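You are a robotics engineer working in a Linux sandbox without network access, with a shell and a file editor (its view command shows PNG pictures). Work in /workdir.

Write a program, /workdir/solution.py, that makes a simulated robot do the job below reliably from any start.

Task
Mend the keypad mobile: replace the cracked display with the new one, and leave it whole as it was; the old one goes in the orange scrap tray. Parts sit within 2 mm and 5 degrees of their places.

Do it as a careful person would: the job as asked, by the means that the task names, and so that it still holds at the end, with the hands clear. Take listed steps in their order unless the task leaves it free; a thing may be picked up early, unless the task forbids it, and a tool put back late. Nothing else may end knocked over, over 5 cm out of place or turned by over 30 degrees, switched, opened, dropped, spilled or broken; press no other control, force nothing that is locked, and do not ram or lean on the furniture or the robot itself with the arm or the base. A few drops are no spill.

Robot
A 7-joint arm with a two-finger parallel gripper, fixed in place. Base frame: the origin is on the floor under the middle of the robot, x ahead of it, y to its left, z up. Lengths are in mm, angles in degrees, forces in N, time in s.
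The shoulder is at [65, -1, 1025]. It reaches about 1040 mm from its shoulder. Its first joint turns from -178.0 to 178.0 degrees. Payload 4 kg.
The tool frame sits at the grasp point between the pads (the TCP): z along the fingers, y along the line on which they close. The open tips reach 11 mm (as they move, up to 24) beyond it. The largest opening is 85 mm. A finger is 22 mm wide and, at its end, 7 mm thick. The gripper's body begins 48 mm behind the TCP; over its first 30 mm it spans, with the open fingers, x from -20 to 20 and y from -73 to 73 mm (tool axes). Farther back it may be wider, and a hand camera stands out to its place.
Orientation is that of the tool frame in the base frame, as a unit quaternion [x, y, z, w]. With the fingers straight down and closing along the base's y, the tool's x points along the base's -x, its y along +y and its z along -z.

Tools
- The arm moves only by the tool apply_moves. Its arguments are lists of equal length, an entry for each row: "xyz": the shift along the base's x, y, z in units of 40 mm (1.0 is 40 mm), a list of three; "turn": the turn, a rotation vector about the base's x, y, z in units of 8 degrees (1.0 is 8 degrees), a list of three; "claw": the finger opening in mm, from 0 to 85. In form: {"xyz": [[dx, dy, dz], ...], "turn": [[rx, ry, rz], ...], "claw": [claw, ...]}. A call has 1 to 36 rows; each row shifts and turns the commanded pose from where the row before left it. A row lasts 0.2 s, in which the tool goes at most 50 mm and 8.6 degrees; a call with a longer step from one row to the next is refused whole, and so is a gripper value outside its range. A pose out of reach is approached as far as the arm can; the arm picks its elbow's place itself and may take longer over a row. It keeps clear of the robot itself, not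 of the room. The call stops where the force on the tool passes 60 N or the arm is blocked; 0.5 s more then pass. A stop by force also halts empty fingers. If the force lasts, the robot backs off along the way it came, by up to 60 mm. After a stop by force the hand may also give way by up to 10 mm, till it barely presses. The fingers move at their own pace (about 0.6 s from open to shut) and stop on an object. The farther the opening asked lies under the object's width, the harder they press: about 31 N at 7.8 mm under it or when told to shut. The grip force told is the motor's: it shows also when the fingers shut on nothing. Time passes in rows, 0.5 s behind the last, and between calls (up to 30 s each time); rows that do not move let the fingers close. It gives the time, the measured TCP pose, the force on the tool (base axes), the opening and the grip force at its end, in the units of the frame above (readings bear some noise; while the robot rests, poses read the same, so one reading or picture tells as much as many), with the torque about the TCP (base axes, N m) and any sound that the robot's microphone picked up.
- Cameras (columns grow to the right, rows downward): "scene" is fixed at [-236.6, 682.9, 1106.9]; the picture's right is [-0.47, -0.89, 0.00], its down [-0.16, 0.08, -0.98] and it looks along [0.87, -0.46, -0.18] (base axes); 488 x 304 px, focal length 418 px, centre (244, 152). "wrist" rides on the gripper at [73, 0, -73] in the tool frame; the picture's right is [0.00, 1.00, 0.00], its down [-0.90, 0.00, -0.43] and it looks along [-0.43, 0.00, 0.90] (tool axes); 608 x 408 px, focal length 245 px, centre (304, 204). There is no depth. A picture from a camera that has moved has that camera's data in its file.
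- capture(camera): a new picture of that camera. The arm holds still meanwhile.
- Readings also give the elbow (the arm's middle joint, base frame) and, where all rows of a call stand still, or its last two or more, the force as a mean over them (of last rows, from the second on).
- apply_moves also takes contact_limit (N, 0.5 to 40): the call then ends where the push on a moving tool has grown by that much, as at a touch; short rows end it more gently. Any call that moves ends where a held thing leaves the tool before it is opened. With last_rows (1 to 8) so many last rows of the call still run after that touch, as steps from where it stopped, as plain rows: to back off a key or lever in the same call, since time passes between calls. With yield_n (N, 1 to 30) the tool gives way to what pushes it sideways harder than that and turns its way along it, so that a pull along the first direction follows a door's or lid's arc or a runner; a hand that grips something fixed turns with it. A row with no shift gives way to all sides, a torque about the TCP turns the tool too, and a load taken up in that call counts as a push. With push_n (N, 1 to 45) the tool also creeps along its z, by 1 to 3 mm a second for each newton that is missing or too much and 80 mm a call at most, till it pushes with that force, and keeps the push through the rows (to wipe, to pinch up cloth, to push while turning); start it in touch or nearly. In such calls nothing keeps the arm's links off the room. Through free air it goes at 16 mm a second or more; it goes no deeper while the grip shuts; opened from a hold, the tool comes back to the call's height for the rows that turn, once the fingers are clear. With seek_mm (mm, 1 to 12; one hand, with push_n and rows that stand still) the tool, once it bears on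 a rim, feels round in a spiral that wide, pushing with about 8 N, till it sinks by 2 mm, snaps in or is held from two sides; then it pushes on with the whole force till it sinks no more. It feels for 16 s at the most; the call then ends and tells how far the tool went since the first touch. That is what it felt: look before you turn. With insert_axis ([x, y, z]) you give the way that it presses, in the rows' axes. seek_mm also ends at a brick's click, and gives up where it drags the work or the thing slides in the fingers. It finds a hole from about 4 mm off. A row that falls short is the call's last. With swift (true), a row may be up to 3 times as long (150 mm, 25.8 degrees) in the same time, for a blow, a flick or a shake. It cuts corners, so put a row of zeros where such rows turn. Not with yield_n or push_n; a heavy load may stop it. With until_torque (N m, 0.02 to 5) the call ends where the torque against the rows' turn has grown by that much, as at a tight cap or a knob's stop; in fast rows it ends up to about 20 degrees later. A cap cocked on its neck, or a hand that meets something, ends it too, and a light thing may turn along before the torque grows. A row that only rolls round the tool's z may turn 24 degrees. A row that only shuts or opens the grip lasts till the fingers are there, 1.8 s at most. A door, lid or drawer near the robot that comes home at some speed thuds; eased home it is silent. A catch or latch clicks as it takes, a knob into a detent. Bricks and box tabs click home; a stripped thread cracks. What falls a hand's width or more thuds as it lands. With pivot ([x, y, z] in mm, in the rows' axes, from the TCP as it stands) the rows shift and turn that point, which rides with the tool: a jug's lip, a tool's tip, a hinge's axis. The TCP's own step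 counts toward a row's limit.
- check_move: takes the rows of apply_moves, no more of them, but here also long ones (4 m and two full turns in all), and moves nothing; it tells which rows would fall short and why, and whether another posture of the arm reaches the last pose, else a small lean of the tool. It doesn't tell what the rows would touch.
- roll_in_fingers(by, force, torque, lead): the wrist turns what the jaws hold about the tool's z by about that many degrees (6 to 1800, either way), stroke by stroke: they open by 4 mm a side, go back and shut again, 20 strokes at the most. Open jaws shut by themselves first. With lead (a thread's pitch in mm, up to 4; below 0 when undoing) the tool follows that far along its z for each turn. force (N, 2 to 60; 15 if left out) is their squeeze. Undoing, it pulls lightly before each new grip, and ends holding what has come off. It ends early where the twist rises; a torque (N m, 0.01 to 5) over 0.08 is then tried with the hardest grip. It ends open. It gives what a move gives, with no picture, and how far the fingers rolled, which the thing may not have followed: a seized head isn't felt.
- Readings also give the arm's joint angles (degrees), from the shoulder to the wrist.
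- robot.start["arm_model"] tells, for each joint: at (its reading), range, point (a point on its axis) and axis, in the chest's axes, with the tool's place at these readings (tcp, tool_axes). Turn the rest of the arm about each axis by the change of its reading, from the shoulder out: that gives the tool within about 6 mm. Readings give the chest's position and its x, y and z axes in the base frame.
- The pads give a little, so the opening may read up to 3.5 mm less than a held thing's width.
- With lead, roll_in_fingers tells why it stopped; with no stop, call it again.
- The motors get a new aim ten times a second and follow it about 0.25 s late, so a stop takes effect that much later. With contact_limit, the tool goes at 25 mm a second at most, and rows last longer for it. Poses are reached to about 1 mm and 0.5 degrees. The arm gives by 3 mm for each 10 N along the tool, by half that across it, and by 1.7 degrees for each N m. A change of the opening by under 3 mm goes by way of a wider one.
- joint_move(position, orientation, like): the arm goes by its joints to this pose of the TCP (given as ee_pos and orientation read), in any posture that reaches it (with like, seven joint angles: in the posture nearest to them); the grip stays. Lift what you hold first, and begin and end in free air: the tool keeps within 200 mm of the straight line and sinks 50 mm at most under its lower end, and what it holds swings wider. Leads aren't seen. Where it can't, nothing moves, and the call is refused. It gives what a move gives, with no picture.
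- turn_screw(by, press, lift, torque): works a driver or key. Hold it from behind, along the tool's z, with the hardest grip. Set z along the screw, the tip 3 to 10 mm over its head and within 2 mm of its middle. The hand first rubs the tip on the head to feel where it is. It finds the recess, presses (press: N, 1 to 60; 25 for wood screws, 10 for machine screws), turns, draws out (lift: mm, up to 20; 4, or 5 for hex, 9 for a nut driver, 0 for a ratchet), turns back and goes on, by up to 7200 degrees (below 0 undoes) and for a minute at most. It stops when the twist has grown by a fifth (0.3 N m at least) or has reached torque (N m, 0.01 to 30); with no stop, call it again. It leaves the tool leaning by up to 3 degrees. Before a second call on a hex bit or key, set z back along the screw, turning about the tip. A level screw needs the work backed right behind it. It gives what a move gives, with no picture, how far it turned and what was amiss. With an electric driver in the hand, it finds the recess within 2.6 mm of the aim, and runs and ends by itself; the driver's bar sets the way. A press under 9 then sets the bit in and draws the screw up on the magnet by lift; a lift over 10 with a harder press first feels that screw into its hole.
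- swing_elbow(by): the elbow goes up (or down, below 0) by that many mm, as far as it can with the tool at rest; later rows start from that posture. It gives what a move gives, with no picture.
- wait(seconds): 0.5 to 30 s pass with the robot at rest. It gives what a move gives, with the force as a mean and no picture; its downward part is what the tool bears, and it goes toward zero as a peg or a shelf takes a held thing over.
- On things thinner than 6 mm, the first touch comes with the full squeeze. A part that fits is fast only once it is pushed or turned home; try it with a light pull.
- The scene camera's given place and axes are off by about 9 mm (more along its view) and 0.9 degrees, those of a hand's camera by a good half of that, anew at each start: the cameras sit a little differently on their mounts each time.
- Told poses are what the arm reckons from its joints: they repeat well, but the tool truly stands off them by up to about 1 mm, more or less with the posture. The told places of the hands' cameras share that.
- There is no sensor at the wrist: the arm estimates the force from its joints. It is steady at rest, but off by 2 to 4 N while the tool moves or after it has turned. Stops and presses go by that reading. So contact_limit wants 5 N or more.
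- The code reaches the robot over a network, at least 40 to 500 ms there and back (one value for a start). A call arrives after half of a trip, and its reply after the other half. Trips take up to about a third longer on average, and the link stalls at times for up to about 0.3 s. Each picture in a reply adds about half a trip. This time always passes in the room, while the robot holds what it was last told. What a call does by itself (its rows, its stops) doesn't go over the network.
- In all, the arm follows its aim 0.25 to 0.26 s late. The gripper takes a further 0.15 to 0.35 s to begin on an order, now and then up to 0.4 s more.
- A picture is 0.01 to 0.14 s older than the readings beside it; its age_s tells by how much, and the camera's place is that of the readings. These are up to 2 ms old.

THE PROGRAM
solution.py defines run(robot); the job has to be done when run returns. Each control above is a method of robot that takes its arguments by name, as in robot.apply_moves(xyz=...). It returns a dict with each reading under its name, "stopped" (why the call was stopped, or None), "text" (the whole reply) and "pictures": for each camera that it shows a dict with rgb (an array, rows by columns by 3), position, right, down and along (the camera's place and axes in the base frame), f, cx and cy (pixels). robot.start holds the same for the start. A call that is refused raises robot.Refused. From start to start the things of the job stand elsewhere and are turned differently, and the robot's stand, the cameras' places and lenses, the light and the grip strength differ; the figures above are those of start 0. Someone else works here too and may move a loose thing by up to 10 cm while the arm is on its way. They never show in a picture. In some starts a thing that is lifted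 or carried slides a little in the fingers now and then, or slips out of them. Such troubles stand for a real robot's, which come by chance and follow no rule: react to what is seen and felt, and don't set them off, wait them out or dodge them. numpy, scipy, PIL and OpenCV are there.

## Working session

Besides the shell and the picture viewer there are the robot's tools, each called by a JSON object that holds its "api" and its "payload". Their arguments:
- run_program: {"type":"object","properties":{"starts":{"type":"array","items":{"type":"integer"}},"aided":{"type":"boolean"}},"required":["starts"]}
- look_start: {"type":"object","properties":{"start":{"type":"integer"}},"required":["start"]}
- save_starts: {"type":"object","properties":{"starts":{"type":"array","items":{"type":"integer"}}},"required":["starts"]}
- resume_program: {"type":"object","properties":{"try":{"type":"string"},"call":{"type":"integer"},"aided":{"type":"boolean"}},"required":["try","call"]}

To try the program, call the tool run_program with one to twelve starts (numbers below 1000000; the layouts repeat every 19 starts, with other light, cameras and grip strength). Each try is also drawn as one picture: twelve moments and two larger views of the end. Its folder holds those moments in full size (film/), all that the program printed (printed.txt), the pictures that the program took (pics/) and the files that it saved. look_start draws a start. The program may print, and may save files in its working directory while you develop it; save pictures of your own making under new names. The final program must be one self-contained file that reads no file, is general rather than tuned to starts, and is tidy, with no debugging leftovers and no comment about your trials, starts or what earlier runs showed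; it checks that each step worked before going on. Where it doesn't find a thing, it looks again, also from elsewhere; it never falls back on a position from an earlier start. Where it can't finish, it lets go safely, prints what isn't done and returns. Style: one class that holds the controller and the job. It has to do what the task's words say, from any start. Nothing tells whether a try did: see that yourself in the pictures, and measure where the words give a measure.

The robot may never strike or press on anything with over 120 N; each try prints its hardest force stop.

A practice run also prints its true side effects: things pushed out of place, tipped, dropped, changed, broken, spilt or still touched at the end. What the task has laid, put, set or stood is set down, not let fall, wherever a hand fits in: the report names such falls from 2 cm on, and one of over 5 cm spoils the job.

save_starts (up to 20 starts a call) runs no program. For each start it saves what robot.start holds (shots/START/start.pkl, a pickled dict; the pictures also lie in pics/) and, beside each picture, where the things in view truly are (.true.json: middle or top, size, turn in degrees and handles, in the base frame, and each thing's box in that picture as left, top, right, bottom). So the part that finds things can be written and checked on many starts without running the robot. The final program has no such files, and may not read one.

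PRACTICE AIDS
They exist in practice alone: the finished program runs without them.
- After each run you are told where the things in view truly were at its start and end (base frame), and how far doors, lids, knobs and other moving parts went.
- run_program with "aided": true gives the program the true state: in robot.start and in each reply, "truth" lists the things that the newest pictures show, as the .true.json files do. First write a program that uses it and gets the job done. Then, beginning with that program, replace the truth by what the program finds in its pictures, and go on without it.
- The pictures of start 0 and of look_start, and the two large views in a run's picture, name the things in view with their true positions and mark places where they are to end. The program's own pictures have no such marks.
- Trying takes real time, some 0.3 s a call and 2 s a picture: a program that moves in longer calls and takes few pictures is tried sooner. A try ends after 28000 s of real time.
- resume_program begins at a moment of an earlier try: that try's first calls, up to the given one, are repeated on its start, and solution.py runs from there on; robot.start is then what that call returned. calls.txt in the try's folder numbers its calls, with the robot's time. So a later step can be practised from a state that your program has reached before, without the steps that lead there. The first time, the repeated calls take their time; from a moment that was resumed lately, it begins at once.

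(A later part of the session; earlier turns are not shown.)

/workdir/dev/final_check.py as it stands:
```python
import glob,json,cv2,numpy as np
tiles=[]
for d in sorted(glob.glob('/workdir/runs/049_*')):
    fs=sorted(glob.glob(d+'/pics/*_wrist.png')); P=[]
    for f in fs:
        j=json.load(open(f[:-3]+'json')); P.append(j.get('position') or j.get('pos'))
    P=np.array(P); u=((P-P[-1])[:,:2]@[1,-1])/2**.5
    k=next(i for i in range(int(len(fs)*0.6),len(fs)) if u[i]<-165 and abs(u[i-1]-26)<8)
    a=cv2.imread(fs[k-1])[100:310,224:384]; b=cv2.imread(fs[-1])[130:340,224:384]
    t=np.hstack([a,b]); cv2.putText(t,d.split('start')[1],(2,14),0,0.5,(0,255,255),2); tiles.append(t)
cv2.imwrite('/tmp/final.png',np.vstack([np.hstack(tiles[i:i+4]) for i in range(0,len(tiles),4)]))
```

View /tmp/final.png

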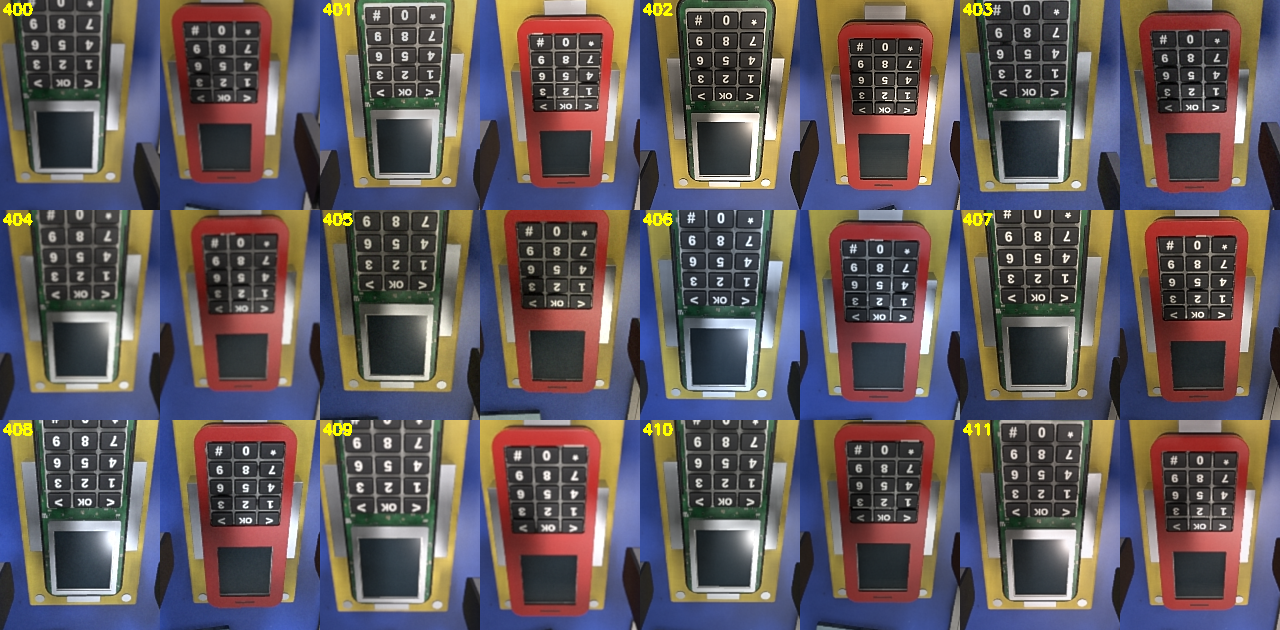

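View /tmp/m.png

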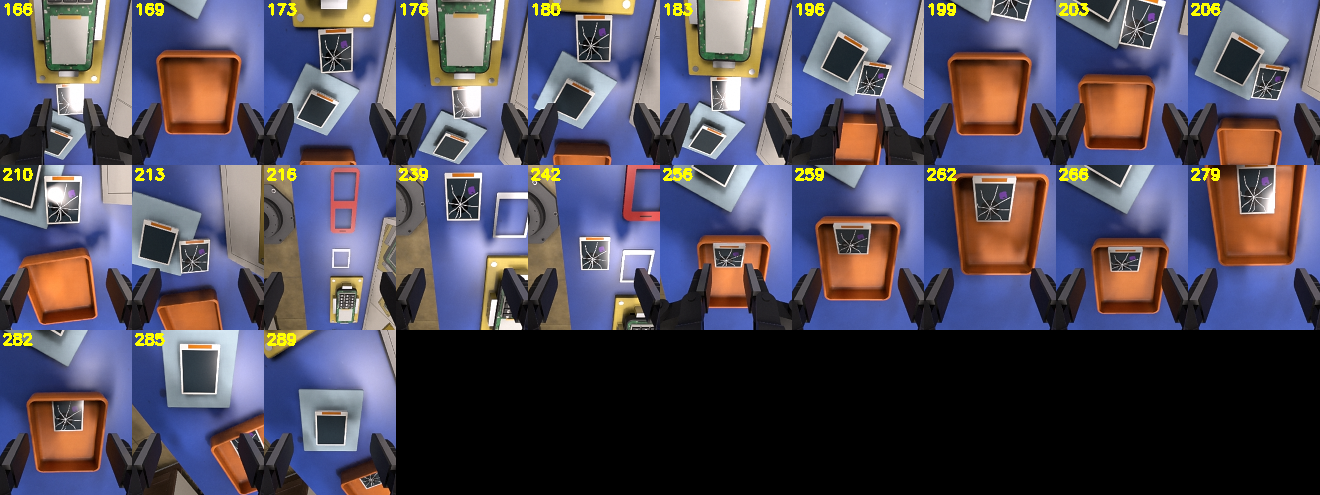

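{"api": "run_program", "payload": {"starts": [412,413,414,415,416,417,418,8123,41999,250777,600013,871234]}}

```text
start 412: the program ran to its end; ended at 378 s after 352 calls; force stops 0; side effects: none; picture: runs/050_start412/film.png
truly, at the start (base frame, mm): new display middle [547.0, 343.0, 815.0], turned -68.0 degrees; keypad phone middle [435.0, 463.0, 821.0], turned -45.0 degrees; black keypad middle [416.0, 482.0, 827.0], turned -45.0 degrees; red front cover middle [435.0, 463.0, 827.0], turned -45.0 degrees; cracked display middle [453.0, 445.0, 826.0], turned -45.0 degrees; scrap top [643.0, 247.0, 804.0], turned -45.0 degrees
truly, at the end (base frame, mm): new display middle [453.0, 445.0, 826.0], turned -45.0 degrees; keypad phone middle [435.0, 463.0, 821.0], turned -45.0 degrees; black keypad middle [416.0, 482.0, 827.0], turned -45.0 degrees; red front cover middle [435.0, 463.0, 827.0], turned -45.0 degrees; cracked display middle [642.0, 250.0, 806.0], turned -45.0 degrees; scrap top [643.0, 247.0, 804.0], turned -45.0 degrees; keypad phone leaflet middle [547.0, 575.0, 933.0], turned -45.0 degrees; display rest middle [547.0, 343.0, 806.0], turned -68.0 degrees; orange scrap tray middle [643.0, 247.0, 811.0], turned -45.0 degrees; screen warmer middle [714.0, 700.0, 839.0], turned 135.0 degrees; warmer plug middle [792.0, 410.0, 844.0], turned 135.0 degrees; warmer cord middle [824.0, 511.0, 817.0]
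The display is replaced and the phone is closed.

start 413: the program ran to its end; ended at 415 s after 305 calls; force stops 0; side effects: none; picture: runs/050_start413/film.png
truly, at the start (base frame, mm): new display middle [512.0, 298.0, 815.0], turned -55.0 degrees; keypad phone middle [400.0, 428.0, 821.0], turned -45.0 degrees; black keypad middle [380.0, 447.0, 827.0], turned -45.0 degrees; red front cover middle [400.0, 428.0, 827.0], turned -45.0 degrees; cracked display middle [418.0, 409.0, 826.0], turned -45.0 degrees; scrap top [608.0, 212.0, 804.0], turned -45.0 degrees
truly, at the end (base frame, mm): new display middle [418.0, 409.0, 826.0], turned -45.0 degrees; keypad phone middle [400.0, 428.0, 821.0], turned -45.0 degrees; black keypad middle [380.0, 447.0, 827.0], turned -45.0 degrees; red front cover middle [400.0, 428.0, 827.0], turned -45.0 degrees; cracked display middle [609.0, 214.0, 806.0], turned -45.0 degrees; scrap top [609.0, 213.0, 804.0], turned -45.0 degrees; keypad phone leaflet middle [512.0, 540.0, 933.0], turned -45.0 degrees; display rest middle [512.0, 298.0, 806.0], turned -55.0 degrees; orange scrap tray middle [609.0, 213.0, 811.0], turned -45.0 degrees; warmer plug middle [757.0, 375.0, 844.0], turned 135.0 degrees; screen warmer middle [679.0, 665.0, 839.0], turned 135.0 degrees; warmer cord middle [789.0, 476.0, 817.0]
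The frame slipped out of the fingers.
The display is replaced and the phone is closed.

start 414: the program ran to its end; ended at 411 s after 312 calls; force stops 0; side effects: none; picture: runs/050_start414/film.png
truly, at the start (base frame, mm): new display middle [544.0, 298.0, 815.0], turned -45.0 degrees; keypad phone middle [470.0, 428.0, 821.0], turned -45.0 degrees; black keypad middle [451.0, 447.0, 827.0], turned -45.0 degrees; red front cover middle [470.0, 428.0, 827.0], turned -45.0 degrees; cracked display middle [489.0, 409.0, 826.0], turned -45.0 degrees; scrap top [679.0, 212.0, 804.0], turned -45.0 degrees; display rest middle [544.0, 298.0, 806.0], turned -45.0 degrees
truly, at the end (base frame, mm): new display middle [489.0, 409.0, 826.0], turned -45.0 degrees; keypad phone middle [470.0, 428.0, 821.0], turned -45.0 degrees; black keypad middle [451.0, 447.0, 827.0], turned -45.0 degrees; red front cover middle [470.0, 428.0, 827.0], turned -45.0 degrees; cracked display middle [679.0, 213.0, 806.0], turned -45.0 degrees; scrap top [679.0, 212.0, 804.0], turned -45.0 degrees; keypad phone leaflet middle [577.0, 536.0, 933.0], turned -44.0 degrees; display rest middle [544.0, 298.0, 806.0], turned -45.0 degrees; orange scrap tray middle [679.0, 212.0, 811.0], turned -45.0 degrees; screen warmer middle [750.0, 665.0, 839.0], turned 135.0 degrees
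truly, parts that move: glass cleaner trigger turns from 0 (shut) to 20 (open) degrees: -0 at the start, -0 to -0 on the way, -0 at the end
The display is replaced and the phone is closed.

start 415: the program ran to its end; ended at 409 s after 336 calls; force stops 0; side effects: none; picture: runs/050_start415/film.png
truly, at the start (base frame, mm): new display middle [412.0, 378.0, 815.0], turned -72.0 degrees; keypad phone middle [329.0, 499.0, 821.0], turned -45.0 degrees; black keypad middle [310.0, 518.0, 827.0], turned -45.0 degrees; red front cover middle [329.0, 499.0, 827.0], turned -45.0 degrees; cracked display middle [347.0, 480.0, 826.0], turned -45.0 degrees; scrap top [537.0, 283.0, 804.0], turned -45.0 degrees; display rest middle [412.0, 378.0, 806.0], turned -72.0 degrees; orange scrap tray middle [537.0, 283.0, 811.0], turned -45.0 degrees; keypad phone leaflet middle [426.0, 614.0, 933.0], turned -45.0 degrees; warmer plug middle [686.0, 445.0, 844.0], turned 135.0 degrees
truly, at the end (base frame, mm): new display middle [347.0, 480.0, 826.0], turned -45.0 degrees; keypad phone middle [329.0, 499.0, 821.0], turned -45.0 degrees; black keypad middle [310.0, 518.0, 827.0], turned -45.0 degrees; red front cover middle [329.0, 499.0, 827.0], turned -45.0 degrees; cracked display middle [537.0, 285.0, 806.0], turned -45.0 degrees; scrap top [538.0, 283.0, 804.0], turned -45.0 degrees; keypad phone leaflet middle [426.0, 614.0, 933.0], turned -45.0 degrees; display rest middle [412.0, 378.0, 806.0], turned -72.0 degrees; orange scrap tray middle [538.0, 283.0, 811.0], turned -45.0 degrees; screen warmer middle [608.0, 735.0, 839.0], turned 135.0 degrees
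truly, parts that move: glass cleaner trigger turns from 0 (shut) to 20 (open) degrees: -0 at the start, -0 to -0 on the way, -0 at the end
The fingers missed the frame.
The display is replaced and the phone is closed.

start 416: the program ran to its end; ended at 429 s after 323 calls; force stops 0; side effects: none; picture: runs/050_start416/film.png
truly, at the start (base frame, mm): new display middle [637.0, 261.0, 815.0], turned -43.0 degrees; keypad phone middle [541.0, 428.0, 821.0], turned -45.0 degrees; black keypad middle [522.0, 447.0, 827.0], turned -45.0 degrees; red front cover middle [541.0, 428.0, 827.0], turned -45.0 degrees; cracked display middle [559.0, 409.0, 826.0], turned -45.0 degrees; scrap top [750.0, 212.0, 804.0], turned -45.0 degrees; display rest middle [637.0, 261.0, 806.0], turned -43.0 degrees
truly, at the end (base frame, mm): new display middle [559.0, 409.0, 826.0], turned -45.0 degrees; keypad phone middle [541.0, 428.0, 821.0], turned -45.0 degrees; black keypad middle [522.0, 447.0, 827.0], turned -45.0 degrees; red front cover middle [541.0, 428.0, 827.0], turned -45.0 degrees; cracked display middle [749.0, 214.0, 806.0], turned -45.0 degrees; scrap top [752.0, 214.0, 804.0], turned -45.0 degrees; keypad phone leaflet middle [653.0, 540.0, 933.0], turned -45.0 degrees; display rest middle [637.0, 261.0, 806.0], turned -43.0 degrees; orange scrap tray middle [752.0, 214.0, 811.0], turned -45.0 degrees; screen warmer middle [820.0, 665.0, 839.0], turned 135.0 degrees; warmer plug middle [898.0, 375.0, 844.0], turned 135.0 degrees; warmer cord middle [930.0, 476.0, 817.0]
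truly, parts that move: glass cleaner trigger turns from 0 (shut) to 20 (open) degrees: -0 at the start, -0 to -0 on the way, -0 at the end
The display is replaced and the phone is closed.

start 417: the program ran to its end; ended at 509 s after 306 calls; force stops 0; side effects: none; picture: runs/050_start417/film.png
truly, at the start (base frame, mm): new display middle [540.0, 389.0, 815.0], turned -28.0 degrees; keypad phone middle [435.0, 534.0, 821.0], turned -45.0 degrees; black keypad middle [416.0, 553.0, 827.0], turned -45.0 degrees; red front cover middle [435.0, 534.0, 827.0], turned -45.0 degrees; cracked display middle [453.0, 515.0, 826.0], turned -45.0 degrees; scrap top [643.0, 318.0, 804.0], turned -45.0 degrees; orange scrap tray middle [643.0, 318.0, 811.0], turned -45.0 degrees; display rest middle [540.0, 389.0, 806.0], turned -28.0 degrees
truly, at the end (base frame, mm): new display middle [453.0, 516.0, 826.0], turned -45.0 degrees; keypad phone middle [435.0, 534.0, 821.0], turned -45.0 degrees; black keypad middle [416.0, 553.0, 827.0], turned -45.0 degrees; red front cover middle [435.0, 534.0, 827.0], turned -45.0 degrees; cracked display middle [643.0, 320.0, 806.0], turned -45.0 degrees; scrap top [643.0, 318.0, 804.0], turned -45.0 degrees; keypad phone leaflet middle [535.0, 653.0, 933.0], turned -46.0 degrees; display rest middle [540.0, 389.0, 806.0], turned -28.0 degrees; orange scrap tray middle [643.0, 318.0, 811.0], turned -45.0 degrees; screen warmer middle [714.0, 771.0, 839.0], turned 135.0 degrees; warmer plug middle [792.0, 481.0, 844.0], turned 135.0 degrees; warmer cord middle [824.0, 582.0, 817.0]
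The display is replaced and the phone is closed.

start 418: the program ran to its end; ended at 321 s after 305 calls; force stops 0; side effects: none; picture: runs/050_start418/film.png
truly, at the start (base frame, mm): new display middle [605.0, 236.0, 815.0], turned -57.0 degrees; keypad phone middle [506.0, 392.0, 821.0], turned -45.0 degrees; black keypad middle [486.0, 412.0, 827.0], turned -45.0 degrees; red front cover middle [506.0, 392.0, 827.0], turned -45.0 degrees; cracked display middle [524.0, 374.0, 826.0], turned -45.0 degrees; scrap top [714.0, 177.0, 804.0], turned -45.0 degrees; display rest middle [605.0, 236.0, 806.0], turned -57.0 degrees; keypad phone leaflet middle [618.0, 505.0, 933.0], turned -45.0 degrees; orange scrap tray middle [714.0, 177.0, 811.0], turned -45.0 degrees
truly, at the end (base frame, mm): new display middle [524.0, 374.0, 826.0], turned -45.0 degrees; keypad phone middle [506.0, 392.0, 821.0], turned -45.0 degrees; black keypad middle [486.0, 412.0, 827.0], turned -45.0 degrees; red front cover middle [506.0, 392.0, 827.0], turned -45.0 degrees; cracked display middle [716.0, 179.0, 806.0], turned -45.0 degrees; scrap top [715.0, 178.0, 804.0], turned -45.0 degrees; keypad phone leaflet middle [618.0, 505.0, 933.0], turned -45.0 degrees; display rest middle [605.0, 236.0, 806.0], turned -57.0 degrees; orange scrap tray middle [715.0, 178.0, 811.0], turned -45.0 degrees; screen warmer middle [785.0, 629.0, 839.0], turned 135.0 degrees; warmer plug middle [863.0, 339.0, 844.0], turned 135.0 degrees; warmer cord middle [895.0, 441.0, 817.0]
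The display is replaced and the phone is closed.

start 8123: the program ran to its end; ended at 452 s after 323 calls; force stops 0; side effects: none; picture: runs/050_start8123/film.png
truly, at the start (base frame, mm): new display middle [533.0, 409.0, 815.0], turned -24.0 degrees; keypad phone middle [435.0, 534.0, 821.0], turned -45.0 degrees; black keypad middle [416.0, 553.0, 827.0], turned -45.0 degrees; red front cover middle [435.0, 534.0, 827.0], turned -45.0 degrees; cracked display middle [453.0, 515.0, 826.0], turned -45.0 degrees; scrap top [643.0, 318.0, 804.0], turned -45.0 degrees; display rest middle [533.0, 409.0, 806.0], turned -24.0 degrees; orange scrap tray middle [643.0, 318.0, 811.0], turned -45.0 degrees
truly, at the end (base frame, mm): new display middle [453.0, 516.0, 826.0], turned -45.0 degrees; keypad phone middle [435.0, 534.0, 821.0], turned -45.0 degrees; black keypad middle [416.0, 553.0, 827.0], turned -45.0 degrees; red front cover middle [435.0, 534.0, 827.0], turned -45.0 degrees; cracked display middle [642.0, 319.0, 806.0], turned -45.0 degrees; scrap top [642.0, 317.0, 804.0], turned -45.0 degrees; keypad phone leaflet middle [547.0, 646.0, 933.0], turned -45.0 degrees; display rest middle [533.0, 409.0, 806.0], turned -24.0 degrees; orange scrap tray middle [642.0, 317.0, 811.0], turned -45.0 degrees; screen warmer middle [714.0, 771.0, 839.0], turned 135.0 degrees
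truly, parts that move: glass cleaner trigger turns from 0 (shut) to 20 (open) degrees: -0 at the start, -0 to -0 on the way, -0 at the end
The frame slipped out of the fingers.
The display is replaced and the phone is closed.

start 41999: the program ran to its end; ended at 461 s after 394 calls; force stops 0; side effects: none; picture: runs/050_start41999/film.png
truly, at the start (base frame, mm): new display middle [449.0, 253.0, 815.0], turned -34.0 degrees; keypad phone middle [364.0, 392.0, 821.0], turned -45.0 degrees; black keypad middle [345.0, 412.0, 827.0], turned -45.0 degrees; red front cover middle [364.0, 392.0, 827.0], turned -45.0 degrees; cracked display middle [383.0, 374.0, 826.0], turned -45.0 degrees; scrap top [573.0, 177.0, 804.0], turned -45.0 degrees; display rest middle [449.0, 253.0, 806.0], turned -34.0 degrees; keypad phone leaflet middle [476.0, 505.0, 933.0], turned -45.0 degrees
truly, at the end (base frame, mm): new display middle [382.0, 374.0, 826.0], turned -45.0 degrees; keypad phone middle [364.0, 392.0, 821.0], turned -45.0 degrees; black keypad middle [345.0, 412.0, 827.0], turned -45.0 degrees; red front cover middle [364.0, 392.0, 827.0], turned -45.0 degrees; cracked display middle [573.0, 180.0, 806.0], turned -45.0 degrees; scrap top [575.0, 179.0, 804.0], turned -45.0 degrees; keypad phone leaflet middle [476.0, 505.0, 933.0], turned -45.0 degrees; display rest middle [448.0, 254.0, 806.0], turned -34.0 degrees; orange scrap tray middle [575.0, 179.0, 811.0], turned -45.0 degrees; screen warmer middle [643.0, 629.0, 839.0], turned 135.0 degrees
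truly, parts that move: glass cleaner trigger turns from 0 (shut) to 20 (open) degrees: -0 at the start, -0 to -0 on the way, -0 at the end
The frame slipped out of the fingers.
The cracked display slipped out of the fingers.
The display is replaced and the phone is closed.

start 250777: the program ran to its end; ended at 377 s after 298 calls; force stops 0; side effects: none; picture: runs/050_start250777/film.png
truly, at the start (base frame, mm): new display middle [544.0, 298.0, 815.0], turned -45.0 degrees; keypad phone middle [470.0, 428.0, 821.0], turned -45.0 degrees; black keypad middle [451.0, 447.0, 827.0], turned -45.0 degrees; red front cover middle [470.0, 428.0, 827.0], turned -45.0 degrees; cracked display middle [489.0, 409.0, 826.0], turned -45.0 degrees; scrap top [679.0, 212.0, 804.0], turned -45.0 degrees
truly, at the end (base frame, mm): new display middle [489.0, 410.0, 826.0], turned -45.0 degrees; keypad phone middle [470.0, 428.0, 821.0], turned -45.0 degrees; black keypad middle [451.0, 447.0, 827.0], turned -45.0 degrees; red front cover middle [470.0, 428.0, 827.0], turned -45.0 degrees; cracked display middle [678.0, 213.0, 806.0], turned -45.0 degrees; scrap top [678.0, 212.0, 804.0], turned -45.0 degrees; keypad phone leaflet middle [577.0, 536.0, 933.0], turned -44.0 degrees; display rest middle [544.0, 298.0, 806.0], turned -45.0 degrees; orange scrap tray middle [678.0, 212.0, 811.0], turned -45.0 degrees; screen warmer middle [750.0, 665.0, 839.0], turned 135.0 degrees; warmer plug middle [827.0, 375.0, 844.0], turned 135.0 degrees; warmer cord middle [860.0, 476.0, 817.0]
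truly, parts that move: glass cleaner trigger turns from 0 (shut) to 20 (open) degrees: -0 at the start, -0 to -0 on the way, -0 at the end
The display is replaced and the phone is closed.

start 600013: the program ran to its end; ended at 395 s after 338 calls; force stops 0; side effects: none; picture: runs/050_start600013/film.png
truly, at the start (base frame, mm): new display middle [506.0, 226.0, 815.0], turned -73.0 degrees; keypad phone middle [400.0, 357.0, 821.0], turned -45.0 degrees; black keypad middle [380.0, 376.0, 827.0], turned -45.0 degrees; red front cover middle [400.0, 357.0, 827.0], turned -45.0 degrees; cracked display middle [418.0, 339.0, 826.0], turned -45.0 degrees; scrap top [608.0, 141.0, 804.0], turned -45.0 degrees; keypad phone leaflet middle [506.0, 469.0, 933.0], turned -46.0 degrees; display rest middle [506.0, 226.0, 806.0], turned -73.0 degrees; orange scrap tray middle [608.0, 141.0, 811.0], turned -45.0 degrees
truly, at the end (base frame, mm): new display middle [418.0, 339.0, 826.0], turned -45.0 degrees; keypad phone middle [400.0, 357.0, 821.0], turned -45.0 degrees; black keypad middle [380.0, 376.0, 827.0], turned -45.0 degrees; red front cover middle [400.0, 357.0, 827.0], turned -45.0 degrees; cracked display middle [607.0, 142.0, 806.0], turned -49.0 degrees; scrap top [611.0, 144.0, 804.0], turned -45.0 degrees; keypad phone leaflet middle [506.0, 469.0, 933.0], turned -46.0 degrees; display rest middle [506.0, 226.0, 806.0], turned -73.0 degrees; orange scrap tray middle [611.0, 144.0, 811.0], turned -45.0 degrees; screen warmer middle [679.0, 594.0, 839.0], turned 135.0 degrees
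truly, parts that move: glass cleaner trigger turns from 0 (shut) to 20 (open) degrees: -0 at the start, -0 to -0 on the way, -0 at the end
The fingers missed the cover.
The display is replaced and the phone is closed.

start 871234: the program ran to its end; ended at 371 s after 311 calls; force stops 0; side effects: none; picture: runs/050_start871234/film.png
truly, at the start (base frame, mm): new display middle [485.0, 356.0, 815.0], turned -57.0 degrees; keypad phone middle [400.0, 499.0, 821.0], turned -45.0 degrees; black keypad middle [380.0, 518.0, 827.0], turned -45.0 degrees; red front cover middle [400.0, 499.0, 827.0], turned -45.0 degrees; cracked display middle [418.0, 480.0, 826.0], turned -45.0 degrees; scrap top [608.0, 283.0, 804.0], turned -45.0 degrees; display rest middle [485.0, 356.0, 806.0], turned -57.0 degrees; orange scrap tray middle [608.0, 283.0, 811.0], turned -45.0 degrees
truly, at the end (base frame, mm): new display middle [418.0, 480.0, 826.0], turned -45.0 degrees; keypad phone middle [400.0, 499.0, 821.0], turned -45.0 degrees; black keypad middle [380.0, 518.0, 827.0], turned -45.0 degrees; red front cover middle [400.0, 499.0, 827.0], turned -45.0 degrees; cracked display middle [607.0, 285.0, 806.0], turned -45.0 degrees; scrap top [610.0, 285.0, 804.0], turned -45.0 degrees; keypad phone leaflet middle [507.0, 604.0, 933.0], turned -47.0 degrees; display rest middle [485.0, 356.0, 806.0], turned -57.0 degrees; orange scrap tray middle [610.0, 285.0, 811.0], turned -45.0 degrees; screen warmer middle [679.0, 735.0, 839.0], turned 135.0 degrees; warmer plug middle [757.0, 445.0, 844.0], turned 135.0 degrees; warmer cord middle [789.0, 547.0, 817.0]
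The display is replaced and the phone is closed.
```

```bash
cd /workdir && sed -i "s|runs/049_\*|runs/050_*|" dev/final_check.py && python dev/final_check.py; cmp solution.py runs/050_start418/solution.py && echo same; echo slips $(cat runs/049_*/printed.txt runs/050_*/printed.txt | grep -c slipped) in $(grep -l slipped runs/049_*/printed.txt runs/050_*/printed.txt | wc -l); echo misses $(cat runs/049_*/printed.txt runs/050_*/printed.txt | grep -c missed) in $(grep -l missed runs/049_*/printed.txt runs/050_*/printed.txt | wc -l); grep -c "^class " solution.py; grep -nE "print\(" solution.py; grep -niE "trial|earlier run|debug|start [0-9]" solution.py
```

```text
same
slips 12 in 7
misses 4 in 4
1
220:                print(f"Stopped: {trouble}. Not done: {left}.")
223:            print("The display is replaced and the phone is closed.")
404:            print(f"The fingers missed the {name}.")
1003:            print(f"The {self.held} slipped out of the fingers.")
```

View /tmp/final.png

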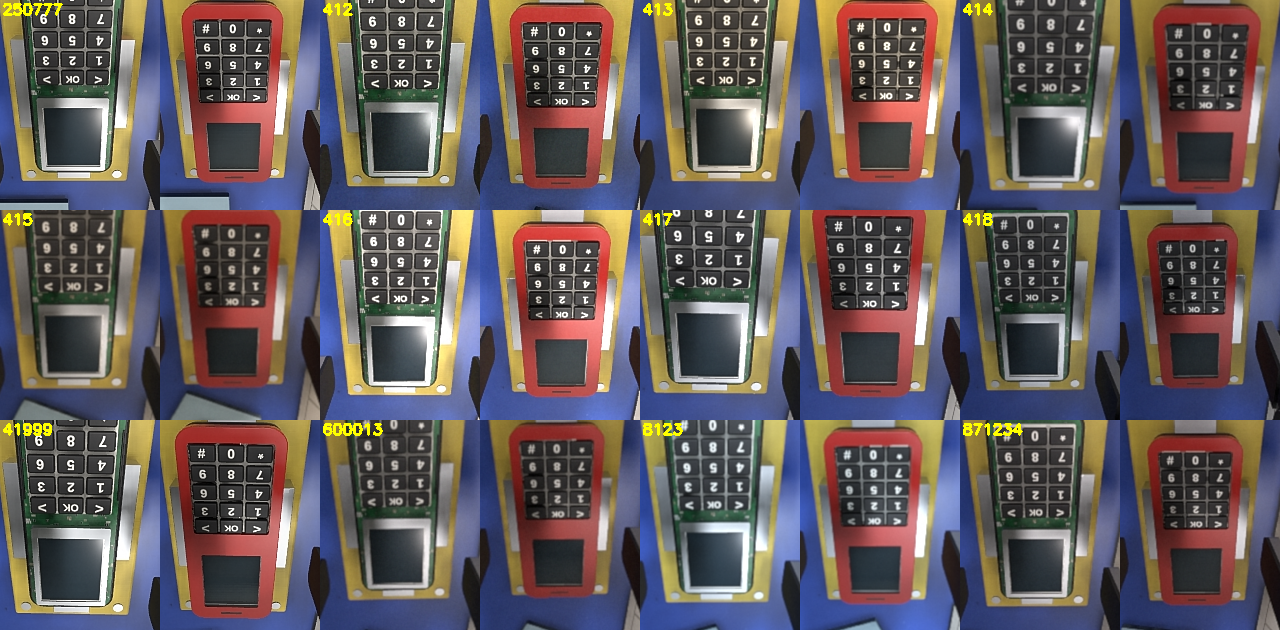

